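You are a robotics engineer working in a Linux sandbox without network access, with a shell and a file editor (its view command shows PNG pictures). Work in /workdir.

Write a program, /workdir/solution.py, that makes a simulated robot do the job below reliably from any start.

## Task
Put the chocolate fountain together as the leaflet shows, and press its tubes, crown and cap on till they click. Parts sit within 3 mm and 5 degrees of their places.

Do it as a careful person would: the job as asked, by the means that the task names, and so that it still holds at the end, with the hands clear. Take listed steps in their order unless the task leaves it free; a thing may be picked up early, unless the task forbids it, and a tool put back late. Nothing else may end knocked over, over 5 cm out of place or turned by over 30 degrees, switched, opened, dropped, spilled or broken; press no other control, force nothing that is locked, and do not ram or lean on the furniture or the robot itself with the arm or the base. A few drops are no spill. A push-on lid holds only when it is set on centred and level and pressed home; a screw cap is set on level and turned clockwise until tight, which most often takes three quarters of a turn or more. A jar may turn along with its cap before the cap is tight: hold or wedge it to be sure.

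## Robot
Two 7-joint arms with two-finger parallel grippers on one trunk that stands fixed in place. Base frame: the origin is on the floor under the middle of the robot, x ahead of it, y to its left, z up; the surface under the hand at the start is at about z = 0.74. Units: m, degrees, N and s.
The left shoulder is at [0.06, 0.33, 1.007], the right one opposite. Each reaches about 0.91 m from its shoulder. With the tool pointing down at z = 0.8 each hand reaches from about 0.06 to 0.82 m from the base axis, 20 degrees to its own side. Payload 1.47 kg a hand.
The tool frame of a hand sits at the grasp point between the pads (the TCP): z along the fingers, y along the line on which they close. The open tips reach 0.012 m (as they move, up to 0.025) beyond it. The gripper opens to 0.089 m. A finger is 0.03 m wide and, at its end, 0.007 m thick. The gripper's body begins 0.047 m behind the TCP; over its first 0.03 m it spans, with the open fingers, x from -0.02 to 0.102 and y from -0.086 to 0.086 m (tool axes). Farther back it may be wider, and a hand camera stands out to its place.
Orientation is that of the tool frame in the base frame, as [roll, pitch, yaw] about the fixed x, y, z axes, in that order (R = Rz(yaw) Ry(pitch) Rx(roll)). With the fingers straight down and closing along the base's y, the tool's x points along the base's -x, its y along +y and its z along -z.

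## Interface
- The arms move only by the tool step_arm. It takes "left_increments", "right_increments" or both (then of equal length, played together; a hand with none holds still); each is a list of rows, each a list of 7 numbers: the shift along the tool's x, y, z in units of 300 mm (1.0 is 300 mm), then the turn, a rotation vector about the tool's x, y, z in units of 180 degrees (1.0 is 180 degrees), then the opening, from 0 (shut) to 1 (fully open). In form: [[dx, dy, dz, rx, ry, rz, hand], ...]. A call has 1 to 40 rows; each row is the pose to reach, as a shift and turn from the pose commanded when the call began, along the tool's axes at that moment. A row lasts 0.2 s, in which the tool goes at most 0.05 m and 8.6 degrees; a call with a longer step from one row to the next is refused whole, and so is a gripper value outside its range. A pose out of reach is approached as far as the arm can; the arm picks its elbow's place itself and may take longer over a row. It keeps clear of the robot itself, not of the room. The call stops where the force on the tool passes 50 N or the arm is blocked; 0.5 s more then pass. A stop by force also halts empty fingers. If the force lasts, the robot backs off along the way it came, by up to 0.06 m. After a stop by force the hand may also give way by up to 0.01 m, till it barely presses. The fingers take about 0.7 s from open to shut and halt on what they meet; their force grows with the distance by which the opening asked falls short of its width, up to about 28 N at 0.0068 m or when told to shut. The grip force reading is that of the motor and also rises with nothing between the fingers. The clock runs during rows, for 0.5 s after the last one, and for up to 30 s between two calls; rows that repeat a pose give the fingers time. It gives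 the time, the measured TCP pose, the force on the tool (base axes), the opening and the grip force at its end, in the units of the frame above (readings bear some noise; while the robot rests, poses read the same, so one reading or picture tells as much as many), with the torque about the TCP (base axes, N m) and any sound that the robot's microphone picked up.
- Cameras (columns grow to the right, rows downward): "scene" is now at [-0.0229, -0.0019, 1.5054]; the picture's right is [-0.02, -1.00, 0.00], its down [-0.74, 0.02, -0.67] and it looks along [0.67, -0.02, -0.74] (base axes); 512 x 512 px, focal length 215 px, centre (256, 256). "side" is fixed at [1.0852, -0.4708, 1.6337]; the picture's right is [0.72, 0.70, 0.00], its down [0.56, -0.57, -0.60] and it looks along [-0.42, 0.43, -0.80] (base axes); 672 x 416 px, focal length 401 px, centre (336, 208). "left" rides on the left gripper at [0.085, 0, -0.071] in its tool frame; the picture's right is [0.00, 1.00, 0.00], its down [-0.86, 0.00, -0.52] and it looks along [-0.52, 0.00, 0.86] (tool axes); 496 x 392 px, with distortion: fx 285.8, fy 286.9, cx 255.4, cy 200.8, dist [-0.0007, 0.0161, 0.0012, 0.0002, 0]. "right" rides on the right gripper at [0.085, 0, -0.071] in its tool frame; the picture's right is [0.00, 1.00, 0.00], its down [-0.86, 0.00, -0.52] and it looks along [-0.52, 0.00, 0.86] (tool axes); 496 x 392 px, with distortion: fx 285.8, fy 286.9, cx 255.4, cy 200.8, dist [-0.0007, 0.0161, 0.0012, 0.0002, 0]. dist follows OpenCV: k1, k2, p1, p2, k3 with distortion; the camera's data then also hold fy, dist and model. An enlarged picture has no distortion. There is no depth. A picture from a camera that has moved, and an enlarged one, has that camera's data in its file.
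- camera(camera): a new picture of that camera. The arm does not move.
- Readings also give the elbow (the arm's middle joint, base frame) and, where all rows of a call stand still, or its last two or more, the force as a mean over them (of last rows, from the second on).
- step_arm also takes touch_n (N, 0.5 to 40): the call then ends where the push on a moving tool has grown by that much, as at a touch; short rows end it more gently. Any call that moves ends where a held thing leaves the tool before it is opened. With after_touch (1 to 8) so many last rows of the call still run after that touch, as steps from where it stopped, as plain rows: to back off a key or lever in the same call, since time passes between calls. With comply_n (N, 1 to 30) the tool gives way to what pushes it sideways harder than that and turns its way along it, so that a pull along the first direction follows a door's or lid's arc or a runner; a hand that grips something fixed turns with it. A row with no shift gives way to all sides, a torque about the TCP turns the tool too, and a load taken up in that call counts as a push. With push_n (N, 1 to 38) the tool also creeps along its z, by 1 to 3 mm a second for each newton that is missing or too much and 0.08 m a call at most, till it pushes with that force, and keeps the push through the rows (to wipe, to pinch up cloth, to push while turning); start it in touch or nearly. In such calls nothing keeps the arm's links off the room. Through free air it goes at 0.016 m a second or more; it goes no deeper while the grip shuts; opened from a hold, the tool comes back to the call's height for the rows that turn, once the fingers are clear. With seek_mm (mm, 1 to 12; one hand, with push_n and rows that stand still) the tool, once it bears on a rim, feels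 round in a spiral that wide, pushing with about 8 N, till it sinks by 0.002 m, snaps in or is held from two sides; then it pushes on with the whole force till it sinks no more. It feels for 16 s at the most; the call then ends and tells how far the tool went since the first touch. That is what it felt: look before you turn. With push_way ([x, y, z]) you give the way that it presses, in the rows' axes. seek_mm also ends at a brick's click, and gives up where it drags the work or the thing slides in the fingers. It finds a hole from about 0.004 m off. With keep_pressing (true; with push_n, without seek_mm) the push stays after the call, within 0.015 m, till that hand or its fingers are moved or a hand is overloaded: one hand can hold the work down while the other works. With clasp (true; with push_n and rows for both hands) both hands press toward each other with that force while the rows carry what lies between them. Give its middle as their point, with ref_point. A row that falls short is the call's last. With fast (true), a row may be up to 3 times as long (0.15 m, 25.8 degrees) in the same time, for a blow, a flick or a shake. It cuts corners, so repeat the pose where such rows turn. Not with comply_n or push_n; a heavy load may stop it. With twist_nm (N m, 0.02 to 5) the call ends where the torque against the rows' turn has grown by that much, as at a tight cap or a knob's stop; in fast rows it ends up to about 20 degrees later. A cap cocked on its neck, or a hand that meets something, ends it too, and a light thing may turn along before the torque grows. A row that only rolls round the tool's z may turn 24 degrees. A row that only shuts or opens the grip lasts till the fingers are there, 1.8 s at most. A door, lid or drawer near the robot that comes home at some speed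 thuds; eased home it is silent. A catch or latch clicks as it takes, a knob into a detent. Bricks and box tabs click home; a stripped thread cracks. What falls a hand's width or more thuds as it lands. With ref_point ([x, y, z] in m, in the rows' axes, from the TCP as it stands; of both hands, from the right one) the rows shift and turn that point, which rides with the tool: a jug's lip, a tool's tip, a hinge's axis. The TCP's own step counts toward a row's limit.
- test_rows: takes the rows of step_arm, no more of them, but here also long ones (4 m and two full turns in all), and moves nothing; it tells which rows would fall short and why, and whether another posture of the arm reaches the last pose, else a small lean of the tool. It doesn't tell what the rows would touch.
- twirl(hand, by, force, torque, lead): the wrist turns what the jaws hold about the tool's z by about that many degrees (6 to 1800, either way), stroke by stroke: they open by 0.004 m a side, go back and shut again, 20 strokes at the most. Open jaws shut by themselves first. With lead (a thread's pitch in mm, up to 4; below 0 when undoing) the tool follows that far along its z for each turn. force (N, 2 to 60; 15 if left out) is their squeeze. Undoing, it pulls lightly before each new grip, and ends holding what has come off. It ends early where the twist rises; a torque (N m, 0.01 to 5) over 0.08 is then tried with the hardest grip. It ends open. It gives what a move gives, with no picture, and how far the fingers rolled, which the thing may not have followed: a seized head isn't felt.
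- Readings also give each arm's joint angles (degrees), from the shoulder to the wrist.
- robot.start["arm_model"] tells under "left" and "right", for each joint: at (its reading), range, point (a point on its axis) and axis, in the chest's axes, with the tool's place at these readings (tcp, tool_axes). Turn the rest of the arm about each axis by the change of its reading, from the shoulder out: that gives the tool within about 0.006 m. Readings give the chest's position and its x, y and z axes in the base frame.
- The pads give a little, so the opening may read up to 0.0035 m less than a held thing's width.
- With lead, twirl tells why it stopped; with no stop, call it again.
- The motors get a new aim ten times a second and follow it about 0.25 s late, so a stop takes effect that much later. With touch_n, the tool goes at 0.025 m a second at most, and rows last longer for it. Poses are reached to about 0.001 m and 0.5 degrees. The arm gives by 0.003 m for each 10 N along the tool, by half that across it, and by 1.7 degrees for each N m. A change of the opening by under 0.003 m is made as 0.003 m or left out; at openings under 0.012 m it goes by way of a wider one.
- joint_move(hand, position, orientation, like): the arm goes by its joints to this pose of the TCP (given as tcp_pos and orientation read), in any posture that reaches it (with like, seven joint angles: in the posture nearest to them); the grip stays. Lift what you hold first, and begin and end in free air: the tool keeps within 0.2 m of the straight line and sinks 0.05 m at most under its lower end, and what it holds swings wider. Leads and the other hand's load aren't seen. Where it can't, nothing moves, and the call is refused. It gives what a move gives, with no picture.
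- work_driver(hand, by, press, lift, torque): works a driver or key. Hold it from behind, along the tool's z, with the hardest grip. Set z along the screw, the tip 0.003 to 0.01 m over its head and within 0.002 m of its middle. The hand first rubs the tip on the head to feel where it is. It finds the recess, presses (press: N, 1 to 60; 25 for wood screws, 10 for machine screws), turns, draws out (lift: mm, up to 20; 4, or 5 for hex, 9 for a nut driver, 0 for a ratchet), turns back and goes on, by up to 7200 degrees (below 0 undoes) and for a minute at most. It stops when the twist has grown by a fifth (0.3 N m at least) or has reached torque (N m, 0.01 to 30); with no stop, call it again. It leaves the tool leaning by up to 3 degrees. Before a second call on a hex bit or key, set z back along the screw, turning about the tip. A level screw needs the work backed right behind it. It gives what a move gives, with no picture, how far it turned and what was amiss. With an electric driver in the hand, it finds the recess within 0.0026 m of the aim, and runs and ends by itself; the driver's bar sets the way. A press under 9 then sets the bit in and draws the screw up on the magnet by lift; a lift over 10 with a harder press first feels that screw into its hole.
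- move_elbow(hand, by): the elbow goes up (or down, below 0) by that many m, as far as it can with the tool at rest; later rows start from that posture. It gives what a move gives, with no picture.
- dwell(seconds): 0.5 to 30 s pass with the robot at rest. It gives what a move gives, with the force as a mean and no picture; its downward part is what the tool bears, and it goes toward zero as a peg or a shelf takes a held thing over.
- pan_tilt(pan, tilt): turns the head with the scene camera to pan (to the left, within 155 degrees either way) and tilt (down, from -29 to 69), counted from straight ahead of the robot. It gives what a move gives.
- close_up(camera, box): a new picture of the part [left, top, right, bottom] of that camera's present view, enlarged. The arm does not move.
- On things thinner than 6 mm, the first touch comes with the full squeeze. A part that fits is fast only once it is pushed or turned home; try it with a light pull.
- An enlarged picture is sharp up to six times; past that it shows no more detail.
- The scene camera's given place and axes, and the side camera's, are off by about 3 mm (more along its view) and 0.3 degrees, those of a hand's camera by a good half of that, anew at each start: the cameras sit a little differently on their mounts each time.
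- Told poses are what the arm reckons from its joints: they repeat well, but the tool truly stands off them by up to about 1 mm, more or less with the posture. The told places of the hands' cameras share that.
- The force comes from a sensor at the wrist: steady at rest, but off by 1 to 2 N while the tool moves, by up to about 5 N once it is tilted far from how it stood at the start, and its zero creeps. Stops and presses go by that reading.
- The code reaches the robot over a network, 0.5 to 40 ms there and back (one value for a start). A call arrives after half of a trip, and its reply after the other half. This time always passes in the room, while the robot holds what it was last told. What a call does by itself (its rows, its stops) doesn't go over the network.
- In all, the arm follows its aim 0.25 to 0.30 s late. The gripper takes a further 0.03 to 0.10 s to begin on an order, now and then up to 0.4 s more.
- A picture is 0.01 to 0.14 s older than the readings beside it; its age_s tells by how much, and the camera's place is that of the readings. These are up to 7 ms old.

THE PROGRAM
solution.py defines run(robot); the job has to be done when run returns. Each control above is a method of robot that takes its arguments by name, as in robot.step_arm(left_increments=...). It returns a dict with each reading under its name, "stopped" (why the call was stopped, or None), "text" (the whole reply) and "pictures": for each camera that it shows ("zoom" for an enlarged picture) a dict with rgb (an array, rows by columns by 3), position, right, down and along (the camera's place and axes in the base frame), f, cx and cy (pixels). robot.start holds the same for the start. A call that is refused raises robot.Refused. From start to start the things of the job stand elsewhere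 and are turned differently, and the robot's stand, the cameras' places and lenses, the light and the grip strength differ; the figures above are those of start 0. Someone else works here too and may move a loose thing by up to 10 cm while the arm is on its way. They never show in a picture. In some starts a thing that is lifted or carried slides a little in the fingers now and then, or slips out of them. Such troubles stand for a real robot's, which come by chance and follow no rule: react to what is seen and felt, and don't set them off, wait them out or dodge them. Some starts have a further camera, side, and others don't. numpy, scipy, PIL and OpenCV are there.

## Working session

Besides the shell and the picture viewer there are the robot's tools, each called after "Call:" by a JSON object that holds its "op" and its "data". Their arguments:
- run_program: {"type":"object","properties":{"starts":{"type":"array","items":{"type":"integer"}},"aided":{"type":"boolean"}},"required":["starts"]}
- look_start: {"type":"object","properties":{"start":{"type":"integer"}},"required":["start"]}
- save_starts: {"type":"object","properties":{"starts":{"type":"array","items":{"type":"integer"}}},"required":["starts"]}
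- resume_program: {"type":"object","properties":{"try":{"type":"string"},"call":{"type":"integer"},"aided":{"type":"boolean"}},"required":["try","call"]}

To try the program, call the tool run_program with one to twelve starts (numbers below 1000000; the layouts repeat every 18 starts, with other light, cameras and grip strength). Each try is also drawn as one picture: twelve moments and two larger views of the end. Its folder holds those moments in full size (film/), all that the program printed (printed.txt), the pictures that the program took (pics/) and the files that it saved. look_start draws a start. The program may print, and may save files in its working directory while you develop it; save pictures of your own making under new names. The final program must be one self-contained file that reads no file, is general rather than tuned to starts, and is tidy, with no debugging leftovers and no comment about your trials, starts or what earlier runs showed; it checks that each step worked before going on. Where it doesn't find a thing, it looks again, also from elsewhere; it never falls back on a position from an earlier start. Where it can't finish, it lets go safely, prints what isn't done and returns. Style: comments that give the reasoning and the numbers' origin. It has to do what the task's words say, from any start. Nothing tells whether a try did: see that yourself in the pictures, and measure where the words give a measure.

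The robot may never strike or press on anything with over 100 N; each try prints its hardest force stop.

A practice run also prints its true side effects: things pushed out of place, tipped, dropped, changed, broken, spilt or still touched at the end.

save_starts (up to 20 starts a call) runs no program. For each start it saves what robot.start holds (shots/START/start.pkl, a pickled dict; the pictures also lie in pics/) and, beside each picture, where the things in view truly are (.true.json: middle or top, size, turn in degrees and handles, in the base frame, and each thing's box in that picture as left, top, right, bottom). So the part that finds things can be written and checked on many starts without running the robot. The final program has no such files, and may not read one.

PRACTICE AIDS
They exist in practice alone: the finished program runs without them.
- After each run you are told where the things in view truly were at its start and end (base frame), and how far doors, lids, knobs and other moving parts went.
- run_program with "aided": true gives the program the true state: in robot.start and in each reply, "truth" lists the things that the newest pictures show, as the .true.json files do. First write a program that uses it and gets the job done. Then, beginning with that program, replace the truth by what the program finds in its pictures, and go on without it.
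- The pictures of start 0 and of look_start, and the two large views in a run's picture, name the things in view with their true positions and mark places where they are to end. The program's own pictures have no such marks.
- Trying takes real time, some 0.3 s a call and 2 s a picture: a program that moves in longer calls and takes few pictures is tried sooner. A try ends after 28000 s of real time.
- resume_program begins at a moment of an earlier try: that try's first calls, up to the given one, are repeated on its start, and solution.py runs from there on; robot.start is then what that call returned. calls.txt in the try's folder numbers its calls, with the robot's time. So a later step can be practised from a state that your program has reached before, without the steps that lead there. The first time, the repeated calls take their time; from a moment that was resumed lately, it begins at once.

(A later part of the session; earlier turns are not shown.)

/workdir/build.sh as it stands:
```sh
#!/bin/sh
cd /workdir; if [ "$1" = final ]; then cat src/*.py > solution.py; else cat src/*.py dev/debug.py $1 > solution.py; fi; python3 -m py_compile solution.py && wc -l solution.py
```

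```bash
cd /workdir && md5sum solution.py && wc -l solution.py && cp solution.py /tmp/cur.py && ./build.sh final && md5sum solution.py && ls runs | tail -20
```

```text
e5984c915402d053307668c371bcd9b0  solution.py
1856 solution.py
1856 solution.py
e5984c915402d053307668c371bcd9b0  solution.py
038_start38464
038_start4021
038_start404040
038_start51145
038_start612341
038_start66726
038_start70307
038_start888882
039_start27783
039_start38464
039_start51145
040_start9000
040_start9001
040_start9002
040_start9003
040_start9004
040_start9005
040_start9006
040_start9007
040_start9008
```

```bash
cd /workdir && cat src/70_job.py
```

```text
# ---------------------------------------------------------------------------------------------
# The job
# ---------------------------------------------------------------------------------------------

TOUCH = 5        # N; the force reading wanders by 1 to 2 N while the tool moves
FULL_PRESS = 42  # N; push fits take up to 35 N, and the arm stops by itself at 50 N
ATTEMPTS = 8     # for each step


class Job:
    """The steps of the assembly. Each raises a Setback where its check fails."""

    def __init__(self, robot):
        self.robot = robot
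        self.arms = [Arm(robot, hand) for hand in HANDS]
        self.scene = Scene(robot, self.arms)
        self.done, self.earlier_clicks = [], 0
        self.needs_survey = True
        # Once a part has been gripped, it may have fallen and lie askew.
        self.has_gripped = False

    def other(self, arm):
        return self.arms[arm is self.arms[0]]

    def room(self, arm, *without):
        return Room(arm, self.scene.obstacles(*without), self.other(arm), self.scene.wall)

    def rooms(self, *without):
        return [self.room(arm, *without) for arm in self.arms]

    def clicks(self):
        """The clicks that were heard since the last part was brought over the fountain."""
        return sum(arm.clicks for arm in self.arms) - self.earlier_clicks

    # ----- Getting about

    def travel(self, arm, goal):
        """Go to a posture in legs so short that the robot takes each of them straight by its joints."""
        path = self.room(arm).route(goal)
        # Any leg takes about a second. A load goes some 5 cm in each, so that it isn't flung away if it slips.
        leg = 8 if arm.load else 45
        for a, b in zip(path, path[1:]):
            for q in np.linspace(a, b, int(effort(b - a) / leg) + 2)[1:]:
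                arm.swing(q)

    def park(self, arm):
        if np.abs(PARK - arm.q[:6]).max() > 12:
            self.travel(arm, np.r_[PARK, np.clip(arm.q[6], -150, 150)])

    def send(self, arm, goal, opening):
        """Send an empty hand to work, once the other one is out of the way."""
        self.park(self.other(arm))
        arm.glide(opening=opening)
        self.travel(arm, goal)

    def bring(self, arm, point, axis=UP, **options):
        """Move the carried part so that its underside is at the point and its axis as given."""
        R = turn_onto(arm.carried().axis, axis) @ arm.R
        stopped = arm.glide(point - R @ arm.held.p, R, **options)
        self.check_grip(arm)
        return stopped

    def off_seat(self, arm):
        return arm.carried().p - self.scene.seat(arm.load).p

    def is_over_fountain(self, arm):
        return norm(self.off_seat(arm) * LEVEL) < 0.03

    def has_lost_load(self, arm):
        """Empty fingers shut, unless they are round the fountain's auger or one of its tubes."""
        return arm.width < (arm.grip - 0.004 if self.is_over_fountain(arm) else 0.004)

    def check_grip(self, arm):
        if self.has_lost_load(arm):
            raise Setback(f"the {arm.load} has slipped out of the hand")

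    # ----- Looking

    def clear_the_view(self):
        """Raise the hands over the tallest part, park them, and calibrate their cameras."""
        for arm in self.arms:
            calibrated = self.scene.calibrate(arm)
            arm.glide(np.r_[arm.p[:2], 1.15])
            self.park(arm)
            if not calibrated:
                self.scene.calibrate(arm)

    def get_bearings(self):
        """Measure the base from close by, and set the head camera right by that."""
        scene = self.scene
        base = scene.find("base")
        plan = best_plan(self.rooms(), grasps("basin"), scene.seat("basin"))
        if not plan.arm:
            raise Setback("the base is out of reach")
        self.send(plan.arm, plan.stance.first, FULL_OPENING)
        error = scene.fountain_error(scene.look(plan.arm.hand, base.centre, 0.11), 0.012)
        if error is None:
            raise Setback("the base isn't where it was")
        scene.shift(["base"], error * LEVEL)
        self.park(plan.arm)
        error = scene.fountain_error(scene.look("scene", base.centre, 0.15), 0.012)
        if error is None:
            raise Setback("the base isn't where it was")
        scene.offsets["scene"] -= error
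        scene.shift([name for name in scene.things if name != "base"], -error * LEVEL)

    def views(self):
        """Views of the table: from the head, then from the hands, held high over its far and near parts."""
        yield self.scene.overview()
        # A hand camera looks 31 degrees off its fingers, so with this turn it looks straight down.
        R = turn([0, 1, 0], -31) @ turn([1, 0, 0], 180)
        for (x, y), (arm, side) in itertools.product(((0.72, 0.14), (0.5, 0.3)), zip(self.arms, (1, -1))):
            (q,) = arm.kinematics.postures(np.array([[x, side * y, 1.12]]), R[None], ROLLS[None])
            self.send(arm, q[np.nanargmin(effort(q - np.r_[PARK, 0]))], 0)
            yield self.scene.mosaic(arm.hand)

    def look_around(self):
        """Survey the table from one place after another until the base and all loose parts are sure."""
        scene = self.scene
        for arm in self.arms:
            self.park(arm)
        for view in self.views():
            scene.survey(view, askew=self.has_gripped)
            if set(scene.doubtful()) <= {"stand"}:
                break

    # ----- Taking and leaving parts

    def plan(self, name, aside):
        """A plan to fit the part; failing that, or to put it aside, a plan and a place on the table."""
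        seat, body, rooms = self.scene.seat(name), self.scene.find(name), self.rooms(name)
        fitting = [grasp for grasp in grasps(name) if grasp.fits]
        plan = best_plan(rooms, [] if aside else fitting, body, seat, rise_of(name))
        if plan.arm:
            return plan, None
        usable = [(-best_plan(rooms, [grasp], body).cost, grasp) for grasp in grasps(name)]
        usable = [grasp for merit, grasp in best_of(usable, 12) if np.isfinite(merit)]
        options = []
        for place in self.free_places(name, [tilt for tilt in body.shape.tilts if tilt < 180]):
            plan = best_plan(rooms, usable, body, place)
            sequel = best_plan(rooms, fitting if plan.arm else [], place, seat, rise_of(name))
            if sequel.arm:
                options.append((-plan.cost - sequel.cost, plan, place))
        if not options:
            raise Setback(f"there is no way to take hold of the {name}")
        return best_of(options, 1)[0][1:]

    def free_places(self, name, tilts):
        """The ways for a part to rest at the two spots with room all round that are handiest for the hands."""
        (near, right), (_, left) = self.scene.table
        spots = grid(np.arange(near + 0.1, 0.7, 0.02), np.arange(right + 0.1, left - 0.1, 0.02), [TABLE]).reshape(-1, 3)
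        bodies = self.scene.others(name) + [self.scene.seat("basin").moved(-SEATS["basin"] * UP)]
        room = np.min([body.distance(spots + 0.015 * UP) for body in bodies], 0)
        for y in (0.15, -0.15):
            spot = spots[np.argmax(room - 0.1 * norm(spots[:, :2] - [0.45, y]))]
            for R, height in SHAPES[name].rests(45, tilts):
                yield Body.around(SHAPES[name], spot + height * UP, R)

    def face(self, name, aside):
        """Bring a hand before the part and measure that; plan anew if it lies much otherwise than thought."""
        scene = self.scene
        for _ in range(3):
            (_, arm, grasp, stance), place = self.plan(name, aside)
            self.send(arm, stance.first, grasp.width + 2 * PLAY)
            scene.see_part(scene.look_at(arm, scene.things[name]), name)
            scene.see_neighbours(arm, name)
            stance = self.room(arm, name).stance(grasp, scene.things[name], arm.q, travel=0.1)
            if stance and effort(stance.first - arm.q) < 25:
                self.travel(arm, stance.first)
                return arm, grasp, stance, place
        raise Setback(f"the hand found no stance at the {name}")

    def close_on(self, arm, name, grasp, stance):
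        """Go in along the fingers, with a last look on the way in case the part has been moved, and grip."""
        way, before = stance.R[:, 2], self.scene.things[name]
        arm.glide(stance.p - 0.04 * way, stance.R, touch_n=TOUCH)
        view = self.scene.look_at(arm, before)
        seen = self.scene.see_part(view, name) if self.scene.in_sight(view, name) else before
        if norm(seen.centre - before.centre) > 0.006 or angle(seen.axis, before.axis) > 8:
            raise Setback(f"the {name} has moved")
        # The hand's true height is up to 1 mm off its reading; more than that is the camera's error.
        goal = stance.p + np.clip(seen.centre - before.centre, [-1, -1, -0.001], [1, 1, 0.001])
        for short in (0.012, 0):
            if arm.glide(goal - short * way, stance.R, touch_n=TOUCH) and norm(arm.p - goal) > 0.003:
                raise Setback(f"the hand met something on its way to the {name}")
        arm.glide(opening=0, rest=2)
        self.has_gripped = True
        if abs(arm.width - grasp.width) > 0.003:
            raise Setback(f"the fingers didn't close on the {name}")

    def pick(self, name, aside=False):
        """Take the part up. Returns the arm, and the place where the part has to be set down first, if any."""
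        arm, grasp, stance, place = self.face(name, aside)
        try:
            self.close_on(arm, name, grasp, stance)
        except Setback:
            arm.glide(opening=grasp.width + 2 * PLAY)
            arm.glide(stance.p - APPROACH * stance.R[:, 2], speed=0.1)
            raise
        # The closing pads have centred the part between them.
        held = self.scene.things.pop(name).into(arm.p, arm.R)
        arm.load, arm.held, arm.grip = name, held.moved(-held.centre * [0, 1, 0]), arm.width
        self.lift(arm, LIFT)
        expected = arm.carried()
        self.scene.see_load(arm)
        # A part that has slid down in the fingers isn't clear of its stand or its neighbours yet.
        self.lift(arm, expected.centre[2] - arm.carried().centre[2])
        return arm, place

    def lift(self, arm, by=0.0):
        """Lift the load straight up; if it is on the fountain's pin or auger, all the way off that."""
        if self.is_over_fountain(arm):
            by = rise_of(arm.load) - self.off_seat(arm)[2]
        # The move ends early where the load slips; the fingers then need a moment to shut or catch it again.
        if by > 0.01 and arm.glide(arm.p + by * UP, speed=0.06):
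            arm.glide(rest=3)
        self.check_grip(arm)

    def hover(self, arm, target, rise):
        """Carry the load to hang over its target, in a stance that suits the way it now sits in the hand."""
        stance = self.room(arm).stance(arm.grasp(), target, arm.q, rise)
        if not stance:
            raise Setback(f"the {arm.load} sits badly in the hand")
        self.travel(arm, stance.first)
        self.check_grip(arm)

    def let_go(self, arm):
        """Open just wide enough, and draw back along the fingers."""
        arm.load, arm.held = None, None
        arm.glide(opening=arm.grip + 2 * PLAY, rest=1)
        arm.glide(arm.p - APPROACH * arm.R[:, 2], speed=0.1)

    def set_down(self, arm, place):
        """Lower the load onto a place on the table until that is felt, and leave it there."""
        self.hover(arm, place, LIFT)
        self.bring(arm, place.p - 0.006 * UP, place.axis, touch_n=3)
        self.scene.things[arm.load] = place
        self.let_go(arm)

    def put_back(self, arm):
        """Set the load down on the table: so that it rests, or failing that, tilted as it hangs."""
        room = self.room(arm)
        for tilts in ([tilt for tilt in arm.held.shape.tilts if tilt < 180], [angle(arm.carried().axis, UP)]):
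            places = self.free_places(arm.load, tilts)
            stances = [(room.stance(arm.grasp(), place, arm.q, LIFT), place) for place in places]
            options = [(-stance.cost, place) for stance, place in stances if stance]
            if options:
                return self.set_down(arm, best_of(options, 1)[0][1])
        raise Setback(f"there is no place to set the {arm.load} down")

    def make_room(self, name):
        """Put a part aside if it would be much harder to take once the fountain stands over it."""
        scene, earlier = self.scene, list(SEATS)[:list(SEATS).index(name)]
        if norm(scene.find(name).centre - scene.things["base"].p) < 0.22:
            later = self.rooms(name, *earlier)
            for room in later:
                room.bodies += [scene.seat(part) for part in earlier]
            costs = [best_plan(rooms, grasps(name), scene.things[name]).cost for rooms in (self.rooms(name), later)]
            if costs[1] > costs[0] + 3:
                self.set_down(*self.pick(name, aside=True))

    # ----- Fitting parts

    def lower(self, arm, height, touch_n=TOUCH, speed=0.025):
        """Lower the part to a height over its seat. It may brush a chamfer; on a rim, it feels for the hole."""
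        for _ in range(6):
            before = self.off_seat(arm)[2]
            if before < max(height, 0.003):
                return True
            stopped = self.bring(arm, self.scene.seat(arm.load).p + height * UP, touch_n=touch_n, speed=speed)
            if not stopped:
                # A part that gets below its seat without a touch has missed it.
                return height > 0
            # Rims lie 9 mm or more over the seats, so a touch within 5 mm of the seat is the seat.
            after = self.off_seat(arm)[2]
            if after < 0.005:
                return True
            if after > before - 0.001:
                arm.glide(push_n=touch_n + 1, seek_mm=4, push_way=(-UP @ arm.R).tolist(), rest=3)
                self.check_grip(arm)
                if self.scene.see_load(arm):
                    break
        return False

    def slide_on(self, arm, name):
        """Lower the part to 20 mm over its joint, measure both sides of that, and lower it home."""
        depth = joint_depth(name)
        if not self.lower(arm, depth + 0.02):
            return False
        self.scene.see_load(arm)
        self.scene.see_fountain(arm, name)
        # The arm ignores changes under 1 mm, so it is centred in the course of longer steps down.
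        # The last one is gentle, as 5 N on its rim can swivel a tier between the pads.
        return (self.lower(arm, depth + 0.012) and self.lower(arm, depth + 0.004)
                and self.lower(arm, -0.008, touch_n=3, speed=0.008))

    def put(self, arm, name):
        """Put the load on the fountain and let go; start over if it has slid, or the fountain has moved."""
        scene = self.scene
        self.earlier_clicks += self.clicks()
        for _ in range(4):
            self.hover(arm, scene.seat(name), rise_of(name))
            if scene.see_load(arm) or scene.follow_fountain(scene.look("scene", scene.seat("basin").p, 0.22)):
                continue
            self.bring(arm, scene.seat(name).p + (rise_of(name) - 0.004) * UP)
            if self.slide_on(arm, name):
                break
            self.lift(arm)
        else:
            raise Setback(f"the {name} doesn't slide on")
        if "tube" in name:
            # Its flange backs the pads. Crown and cap would slide in them, and are pressed afterwards.
            self.press(arm)
        self.let_go(arm)
        self.check(arm, name)

    def check(self, arm, name):
        self.scene.see_on_fountain(self.scene.look_at(arm, self.scene.seat(name)), name)
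        if name not in self.scene.fitted:
            raise Setback(f"the {name} doesn't sit in its place")

    def press(self, arm):
        """From a touch, press straight down in steps of about 3 N till a click is heard, then ease off."""
        zero, lowest = arm.force, arm.p[2] - 0.008
        for _ in range(22):
            load = arm.force - zero
            if self.clicks() or load[2] > FULL_PRESS - 3 or arm.p[2] < lowest:
                break
            # The arm gives by about 0.2 mm a newton: going with the side force keeps the push straight.
            # Open fingers spread by 0.1 mm a newton, and would jerk off the rim if told to come back.
            if arm.glide(arm.p + np.r_[0.0002 * load[:2], -0.002], opening=0 if arm.load else arm.width, rest=2):
                break
        arm.glide(arm.p + 0.0005 * max(arm.force[2] - zero[2], 0) * UP, speed=0.03)

    def press_down(self, name):
        """Press a part that already sits in place with the fingertips."""
        scene = self.scene
        _, arm, grasp, stance = best_plan(self.rooms(name), presses(name), scene.seat(name))
        if not arm:
            raise Setback(f"there is no way to press the {name}")
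        self.send(arm, stance.first, grasp.width)
        before = scene.seat(name)
        if scene.follow_fountain(scene.look(arm.hand)):
            raise Setback("the fountain has been moved")
        scene.see_fountain(arm, name)
        goal = stance.p + scene.seat(name).p - before.p
        arm.glide(goal + 0.015 * UP, stance.R, touch_n=TOUCH)
        # Pressed 2 mm off its middle, the cap cocks and doesn't click: the spots on either side get a turn too.
        for spot in goal + np.outer([0, 0.0025, -0.0025], unit(stance.R[:, 0] * LEVEL)):
            touched = any(arm.glide(spot + above * UP, stance.R, touch_n=3) for above in (0.006, -0.004))
            if touched and norm(arm.p - spot) < 0.007:
                self.press(arm)
            arm.glide(spot + 0.012 * UP, stance.R)
            if self.clicks():
                break
        arm.glide(goal - APPROACH * stance.R[:, 2], speed=0.1)
        if not self.clicks():
            scene.forget(name)
            self.check(arm, name)
            raise Setback(f"the {name} doesn't click")

    def install(self, name):
        """Get a part onto its seat, and press it home if it is one that clicks."""
        # A part that lies awkwardly is set down in the open and taken anew, twice at most.
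        for _ in range(3):
            if name not in self.scene.fitted:
                arm, place = self.pick(name)
                if place:
                    self.set_down(arm, place)
                else:
                    self.put(arm, name)
        if name not in self.scene.fitted:
            raise Setback(f"there is no way to fit the {name}")
        if name in CLICKING and not self.clicks():
            self.press_down(name)
        self.earlier_clicks += self.clicks()
        self.done.append(name)

    # ----- Seeing it through

    def empty_hands(self):
        """Open a hand that has lost its load, and set a load that is still held back on the table."""
        for arm in self.arms:
            if arm.load:
                # Fingers that have lost their load need a moment to shut.
                arm.glide(rest=3)
                if self.has_lost_load(arm):
                    self.let_go(arm)
                else:
                    self.lift(arm)
                    self.put_back(arm)

    def persist(self, step, *arguments):
        """Do a step; after a setback, start it afresh with empty hands and a new look at the table."""
        for attempt in range(1, ATTEMPTS + 1):
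            try:
                if self.needs_survey:
                    self.empty_hands()
                    self.look_around()
                    self.needs_survey = False
                return step(*arguments)
            except Setback:
                self.needs_survey = True
                if attempt == ATTEMPTS:
                    raise

    def assemble(self):
        """Find the base, clear away what its basin would cover, and fit the parts in their order."""
        self.clear_the_view()
        self.persist(self.get_bearings)
        for name in list(SEATS)[2:]:
            # This only makes the later steps easier, so they are tried even where it fails.
            with contextlib.suppress(Setback):
                self.persist(self.make_room, name)
        for name in SEATS:
            self.persist(self.install, name)

    def withdraw(self):
        self.empty_hands()
        for arm in self.arms:
            self.park(arm)


def run(robot):
    """Do the job. Whether or not it can be finished, end with the hands empty and clear."""
    job = Job(robot)
    for stage in (job.assemble, job.withdraw):
        try:
            stage()
        except (Setback, robot.Refused) as reason:
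            print(f"Stopped: {reason}.")
    undone = [name for name in SEATS if name not in job.done]
    print(f"Not done: {', '.join(undone)}." if undone else "The fountain is together.")
```

```bash
cd /workdir && cat src/50_plan.py src/15_parts.py
```

```text
# ---------------------------------------------------------------------------------------------
# Planning: grasps, the arm's stance for each, and the way there
# ---------------------------------------------------------------------------------------------

PARK = np.array([-30.0, -38, 0, 122, 0, 85])  # the first six joints: the hand is out of the head's view
PLAY = 0.006       # room between each open pad and the part
APPROACH = 0.10    # length of the straight approach along the fingers
LIFT = 0.08        # height of the straight lift off the table
LEAST_GAP = 0.003  # to anything that is not to be touched; the hand cameras measure to about 1 mm

# p, R: the tool at the part. first, last: the postures before and after the straight moves there.
Stance = collections.namedtuple("Stance", "cost p R first last")
Plan = collections.namedtuple("Plan", "cost arm grasp stance")


@functools.cache
def grasps(name):
    """The ways to hold a part across its axis, best first.

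    lean is the angle between the fingers and the part's axis. At -45 degrees the hand passes by
    the auger and its camera looks at the joint from the side, so leans near that are preferred.
    """
    found = []
    for index, (radius, stop, end) in enumerate(np.array(BANDS[name]) / 1000):
        side, tip = np.sign(end - stop), np.array([0, 0, fingertip(2 * radius)])
        for lean in np.arange(-105, 105.1, 7.5):
            R = turn([0, 1, 0], 180 - lean)
            way, aside = R[:, 2], R[:, 0] * (-1 if lean > 0 else 1)
            lowest = min(way @ [x, 0, z] for x in (-0.015, 0.015) for z in (0, -0.038))
            for offset in np.arange(-0.0125, 0.008, 0.0025):
                start = offset * aside + lowest * way
                line = start + np.outer(np.arange(0, abs(end - stop), 0.0005), way)
                # The line of contact counts in full where it lies 4 mm or more inside the pad.
                inside = np.minimum(0.015 - np.abs(line[:, 0]), 0.019 - np.abs(line[:, 2] + 0.019))
                contact = np.clip(inside / 0.004, 0, 1)
                if contact.sum() * 0.0005 > 0.005 and inside.max() > 0.004:
                    held = Body(SHAPES[name], tip + start - side * stop * way, R @ turn([0, 1, 0], 90 - 90 * side))
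                    cost = 6 * (1 - contact.mean()) + abs(lean + 45) / 60 + 2 * shortfall(inside.max(), 0.01)
                    found.append(Grasp(cost, held, 2 * radius, index == 0))
    if name == "cap" or "tube" in name:
        # Held end to end, these can be fetched with the hand leaning far over, as from under the basin.
        shape = SHAPES[name]
        for x, end in itertools.product((-0.0105, 0, 0.0105), (-90, 90)):
            centre = np.array([x, 0, fingertip(shape.height) - 0.0045])
            found.append(Grasp(6, Body.around(shape, centre, turn([1, 0, 0], end)), shape.height, False))
    return sorted(found, key=lambda grasp: grasp.cost)


def presses(name):
    """The ways to set the fingertips on a part, in the form of grasps: flat, or by a corner."""
    width, height = np.array(CLICKING[name]) / 1000
    for lean in (0, -15, 15, -30, 30, -45, -60, 75):
        R = turn([0, 1, 0], 180 - lean)
        corner = np.array([-0.015 * np.sign(lean), 0, fingertip(width)])
        yield Grasp((lean != 0) + abs(lean) / 40, Body(SHAPES[name], corner - height * R[:, 2], R), width, False)


def shortfall(value, enough):
    """A cost that rises from 0, where the value is enough, to 1, where it is nil."""
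    return np.maximum(1 - value / enough, 0) ** 2


def effort(change):
    """The size of a change of posture; the joints near the hand sweep less room."""
    return norm(change * [1, 1, 0.8, 0.8, 0.5, 0.5, 0.25])


class Room:
    """All that one arm has to keep clear of: bodies, the other arm, table, wall and head pole."""

    def __init__(self, arm, bodies, other_arm, wall):
        self.arm, self.bodies, self.wall = arm, bodies, wall
        # Only one arm works at a time; the other is parked, with its hand turned any way.
        q = np.r_[PARK, 0]
        (centres,), radii = other_arm.link_balls(q)
        (origins,), (axes,) = other_arm.kinematics.frames(q)
        hand = origins[-1] - np.outer([0.01, 0.08, 0.16, 0.24], axes[-1, :, 2])
        self.others = Balls(np.vstack([centres, hand]), np.r_[radii + 0.01, 0.07, 0.11, 0.07, 0.07])

    def gaps(self, centres, radii):
        """The least gap for each set of balls (n, m, 3)."""
        # The table's height is known better than the places of things: 2 mm less room will do.
        # The head's pole stands between the shoulders, and what lies over 0.3 m behind them isn't seen.
        gaps = np.minimum.reduce([centres[..., 2] - TABLE + 0.002, centres[..., 1] - self.wall,
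                                  norm(centres[..., :2] - [-0.05, 0]) - 0.08, centres[..., 0] + 0.3])
        low, high = centres.min((0, 1)) - 0.1, centres.max((0, 1)) + 0.1
        for body in self.bodies:
            if norm(np.clip(body.centre, low, high) - body.centre) < body.shape.size:
                gaps = np.minimum(gaps, body.distance(centres))
        for centre, radius in zip(self.others.centres, self.others.radii):
            if norm(np.clip(centre, low, high) - centre) < radius:
                gaps = np.minimum(gaps, norm(centres - centre) - radius)
        return (gaps - radii).min(-1)

    @staticmethod
    def own_gaps(centres, radii):
        """The gap between the hand with its load and its own arm up to the elbow."""
        inner, outer = np.flatnonzero(LINK_BALLS[:, 0] < 4), np.arange(len(LINK_BALLS), len(radii), 3)
        gaps = norm(centres[:, outer, None] - centres[:, None, inner]) - radii[outer, None] - radii[inner]
        return gaps.min((1, 2))

    def posture_gaps(self, q):
        balls = self.arm.balls(q)
        return np.minimum(self.gaps(*balls), self.own_gaps(*balls))

    def poses(self, grasp, body, rise):
        """The tool's free poses round the part's axis, with their costs."""
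        R = body.R @ grasp.held.R.T
        if body.lying:
            # A lying part is taken from above, give or take 60 degrees round its axis.
            under, fingers = unit(np.cross(body.axis, np.cross(body.axis, UP))), R[:, 2]
            R = turn(body.axis, np.degrees(np.arctan2(np.cross(fingers, under) @ body.axis, fingers @ under))) @ R
        spins = np.arange(-60, 61, 5) if body.lying else np.arange(0, 360, 10)
        R = turn(body.axis, spins) @ R
        p = body.p - R @ grasp.held.p
        centres, radii = hand_balls(min(grasp.width + 2 * PLAY, FULL_OPENING))
        gaps = np.full(len(p), (grasp.held.distance(centres) - radii)[PAD_BALLS:].min() + 0.002)
        # By LINKS, the stretched arm measures 0.73 m up to its last joint.
        gaps[norm(p - LINKS[6][2] * R[:, :, 2] - self.arm.kinematics.shoulder) > 0.73] = 0
        # Steps of 20 mm are short enough that no rim slips between two places of the hand's body.
        way_in = np.linspace(p, p - APPROACH * R[:, :, 2], 6)
        for at in [*way_in, *np.linspace(p, p + rise * UP, round(rise / 0.02) + 1)[1:]]:
            free = gaps > LEAST_GAP
            if free.any():
                balls = at[free, None] + centres @ R[free].transpose(0, 2, 1)
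                gaps[free] = np.minimum(gaps[free], self.gaps(balls, radii))
        free = gaps > LEAST_GAP
        return (6 * shortfall(gaps, 0.014) + body.lying * (spins / 35) ** 2)[free], p[free], R[free]

    def strain(self, q):
        """The cost of joints near their ends or turning far, for n moves given as postures (m, n, 7)."""
        margin = np.minimum(q - self.arm.kinematics.low, self.arm.kinematics.high - q).min((0, -1))
        stride = np.ptp(q, axis=0).max(-1)
        return np.where((margin > 4) & (stride < 75), 4 * shortfall(margin, 25) + (stride / 60) ** 2, np.inf)

    def stance(self, grasp, body, near, drop=None, travel=1 / 200):
        """The best way to take a part at body, or to bring it there from drop above and leave it."""
        kinematics = self.arm.kinematics
        cost, p, R = self.poses(grasp, body, drop or LIFT)
        if not len(p):
            return None
        way = [p - APPROACH * R[:, :, 2], p, p + (drop or LIFT) * UP][::-1 if drop else 1]
        # Sift the postures as if the last joint kept still, then follow the best ones as the robot would.
        q = np.array([kinematics.postures(at, R, np.tile(ROLLS, (len(p), 1))) for at in way])
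        cost = cost[:, None] + travel * norm(q[0] - near)
        rough = cost + self.strain(q)
        i, j = np.unravel_index(np.argsort(rough, None)[:min(80, np.isfinite(rough).sum())], rough.shape)
        if not len(i):
            return None
        q = q[:1, i, j]
        for at in way[1:]:
            q = np.concatenate([q, kinematics.follow(q[-1], at[i], R[i])])
        some = q[[0, 2, 5, 7, 10]].reshape(-1, 7)
        room = np.minimum(self.gaps(*self.arm.link_balls(some)), self.own_gaps(*self.arm.balls(some)))
        room = room.reshape(5, -1).min(0)
        cost = np.where(room > 0.02, cost[i, j] + self.strain(q) + 9 * shortfall(room, 0.06), np.inf)
        k = cost.argmin()
        return Stance(cost[k], p[i[k]], R[i[k]], q[0, k], q[-1, k]) if np.isfinite(cost[k]) else None

    def route(self, goal):
        """Postures that lead to the goal: straight if that is free, else the shortest of a few detours."""
        ends, dice = np.array([self.arm.q, goal]), np.random.default_rng(0)
        end_gaps = self.posture_gaps(ends)

        def free(a, b):
            # The arm strays from the planned line, so it keeps its distance except near the two ends.
            q = np.linspace(a, b, int(effort(b - a) / 2) + 2)
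            allowed = (end_gaps - 0.003 + 0.001 * effort(q[:, None] - ends)).min(1)
            return (self.posture_gaps(q) >= np.minimum(allowed, distance)).all()

        for distance in (0.04, 0.02):
            if free(*ends):
                return ends
            paths = [self.detour(ends, free, dice) for _ in range(6)]
            if any(paths):
                return min(filter(None, paths), key=lambda path: (effort(np.diff(path, axis=0)) + 10).sum())
        raise Setback("there is no free way for the arm")

    def detour(self, ends, free, dice):
        """Grow a tree of free moves from each end, ever wider round the straight line, till they meet."""
        kinematics, trees = self.arm.kinematics, [[[end]] for end in ends]
        for attempt in range(400):
            q = ends[0] + dice.random() * (ends[1] - ends[0]) + dice.normal(0, 10 + attempt / 8, 7)
            q = np.clip(q, kinematics.low + 6, kinematics.high - 6)
            mine, theirs = trees[attempt % 2], trees[1 - attempt % 2]
            branch = min(mine, key=lambda path: effort(path[-1] - q))
            q = branch[-1] + (q - branch[-1]) * min(1, 40 / effort(q - branch[-1]))
            if free(branch[-1], q):
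                mine.append(branch + [q])
                other = min(theirs, key=lambda path: effort(path[-1] - q))
                if free(q, other[-1]):
                    path = (mine[-1] + other[::-1])[::1 - 2 * (attempt % 2)]
                    kept = [0]
                    while kept[-1] < len(path) - 1:
                        kept.append(next(k for k in range(len(path) - 1, 0, -1)
                                         if k == kept[-1] + 1 or free(path[kept[-1]], path[k])))
                    return [path[k] for k in kept]
        return None


def best_plan(rooms, choices, body, target=None, rise=LIFT):
    """The cheapest way for any of the arms to take a part at body and, if given, to leave it at target.

    Where there is none, the plan has no arm and an infinite cost.
    """
    best = Plan(np.inf, None, None, None)
    for grasp, room in itertools.product(choices, rooms):
        if grasp.cost + 1 < best.cost:
            take = room.stance(grasp, body, room.arm.q)
            if take and grasp.cost + take.cost < best.cost:
                leave = room.stance(grasp, target, take.last, rise) if target else take._replace(cost=0)
                if leave and grasp.cost + take.cost + leave.cost < best.cost:
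                    best = Plan(grasp.cost + take.cost + leave.cost, room.arm, grasp, take)
    return best


# ---------------------------------------------------------------------------------------------
# The fountain. All profiles are in mm, measured on enlarged hand camera pictures of the parts.
# ---------------------------------------------------------------------------------------------

TABLE = 0.74  # the height of its top, as the task gives it


def tube_shape(radius, flange, spigot, lying):
    """A socket below, a flange 4 mm wide and thick, an 18 mm neck and a 14 mm spigot on top."""
    r, neck, top = radius, flange + 22, flange + 36
    return Round([(r - 3, 16), (r - 3, 1), (r - 2, 0), (r, 0), (r, flange), (r + 4, flange), (r + 4, flange + 4),
                  (r, flange + 4), (r, neck - 0.6), (r - 0.6, neck), (spigot, neck), (spigot, top - 1.2),
                  (spigot - 1.2, top), (10.4, top), (10.4, 16)], tilts=(0, 180, lying))


def tier_shape(bore, radius, knee, height):
    """A skirt with a knee in it, under a collar that is 4 mm thick, 16 mm long and stands 12 mm out of it."""
    return Round([(bore, height - 16), (radius - 3, 0), (radius, 0), knee, (bore + 4.1, height - 12.2),
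                  (bore + 4.1, height), (bore, height)])


# A tube or the crown that lies on its side rests on two of its rims, which gives its tilt.
SHAPES = {
    "base": Round([(0, 0), (76.5, 0), (76.5, 5), (80, 8), (80, 47), (78.5, 53), (60, 76), (58, 76), (58, 80),
                   (12.4, 80), (12.4, 92.5), (11, 94), (4, 94), (4, 123), (3, 124), (0, 124)], tilts=(0,)),
    "basin": Round([(13, 0), (65, 0), (92.7, 11), (100, 36), (96.8, 36), (90.9, 15), (60.5, 3), (28, 3), (28, 8),
                    (21.6, 8), (21.6, 20.8), (20.4, 22), (13, 22)]),
    "large tier": tier_shape(25.5, 72, (56.1, 18.5), 38),
    "medium tier": tier_shape(22.5, 58, (46.45, 16.4), 35),
    "small tier": tier_shape(19.5, 45, (37.5, 14.3), 32),
    "stand": Block(list(itertools.product((-40, 40), (-40, 40), (0, 24))), yaws=range(0, 90, 6)),
    # The auger's thread is 18 mm across.
    "auger": Round([(0, 30), (4.3, 30), (4.3, 0), (8.1, 0), (8.1, 33), (5.35, 33), (5.35, 208), (3.5, 208),
                    (3.5, 218), (2.4, 219), (0, 219)], tilts=(90,), bulge=[(5, 33), (9, 33), (9, 188), (5, 188)]),
    "long tube": tube_shape(25, 48, 18.6, lying=85.3),
    "medium tube": tube_shape(22, 36, 15.6, lying=90),
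    "short tube": tube_shape(19, 26, 13.6, lying=102.9),
    "crown": Round([(10.4, 16), (14, 16), (14, 0), (17, 0), (17, 17), (28, 32), (25, 33), (14, 19), (10.4, 19)],
                   tilts=(0, 180, 71)),
    "cap": Round([(0, 12), (3.8, 12), (3.8, 1), (4.8, 0), (9, 0), (9, 18.65), (5.5, 22), (0, 22)], tilts=(0, 180, 90)),
}
STAND_PIN = Round([(0, 0), (4, 0), (4, 54), (0, 54)])
# The leaflet is an A3 board on a prop; this wedge holds both.
LEAFLET = Block([(x, y, z) for x, z in ((0, 0), (135, 265), (193, 0)) for y in (-210, 210)])

# The leaflet's order, and the height of each part's underside over the table once it is home (m).
SEATS = {"basin": 0.080, "auger": 0.094, "long tube": 0.088, "large tier": 0.118, "medium tube": 0.158,
         "medium tier": 0.179, "short tube": 0.216, "small tier": 0.230, "crown": 0.264, "cap": 0.302}

# The parts that click, each with the opening and the height (mm) at which fingertips can press it.
CLICKING = {"long tube": (40, 70), "medium tube": (34, 58), "short tube": (30, 48), "crown": (41, 33), "cap": (0, 22)}

# The bands by which a part can be held: radius, the height that the pads' lowest corner reaches,
# and the band's other end (mm). The first serves for fitting the part; on a tube it ends at the
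# flange, which backs the pads as they press. A second one serves only for moving the part about.
BANDS = {"basin": [(21.6, 10, 21)], "auger": [(9, 45, 85), (9, 95, 135), (9, 145, 185)],
         "long tube": [(25, 54, 69.5), (25, 46, 0)], "large tier": [(29.6, 26.5, 38)],
         "medium tube": [(22, 42, 57.5), (22, 34, 0)], "medium tier": [(26.6, 23.5, 35)],
         "short tube": [(19, 32, 47.5), (19, 24, 0)], "small tier": [(23.6, 20.5, 32)],
         "crown": [(28, 17, 32), (17, 15, 0)], "cap": [(9, 1, 18.5), (9, 28, 0)]}


def rise_of(name):
    """How far over its seat a part passes 25 mm above the drive pin or the auger's tip."""
    top = SHAPES["base"].height if name in ("basin", "auger") else SEATS["auger"] + SHAPES["auger"].height
    return top + 0.025 - SEATS[name]


def joint_depth(name):
    """How far over its seat a part first meets the pin, neck or spigot that it slides onto."""
    return {"auger": 0.030, "tier": 0.018, "cap": 0.011}.get(name.split()[-1], 0.014)
```

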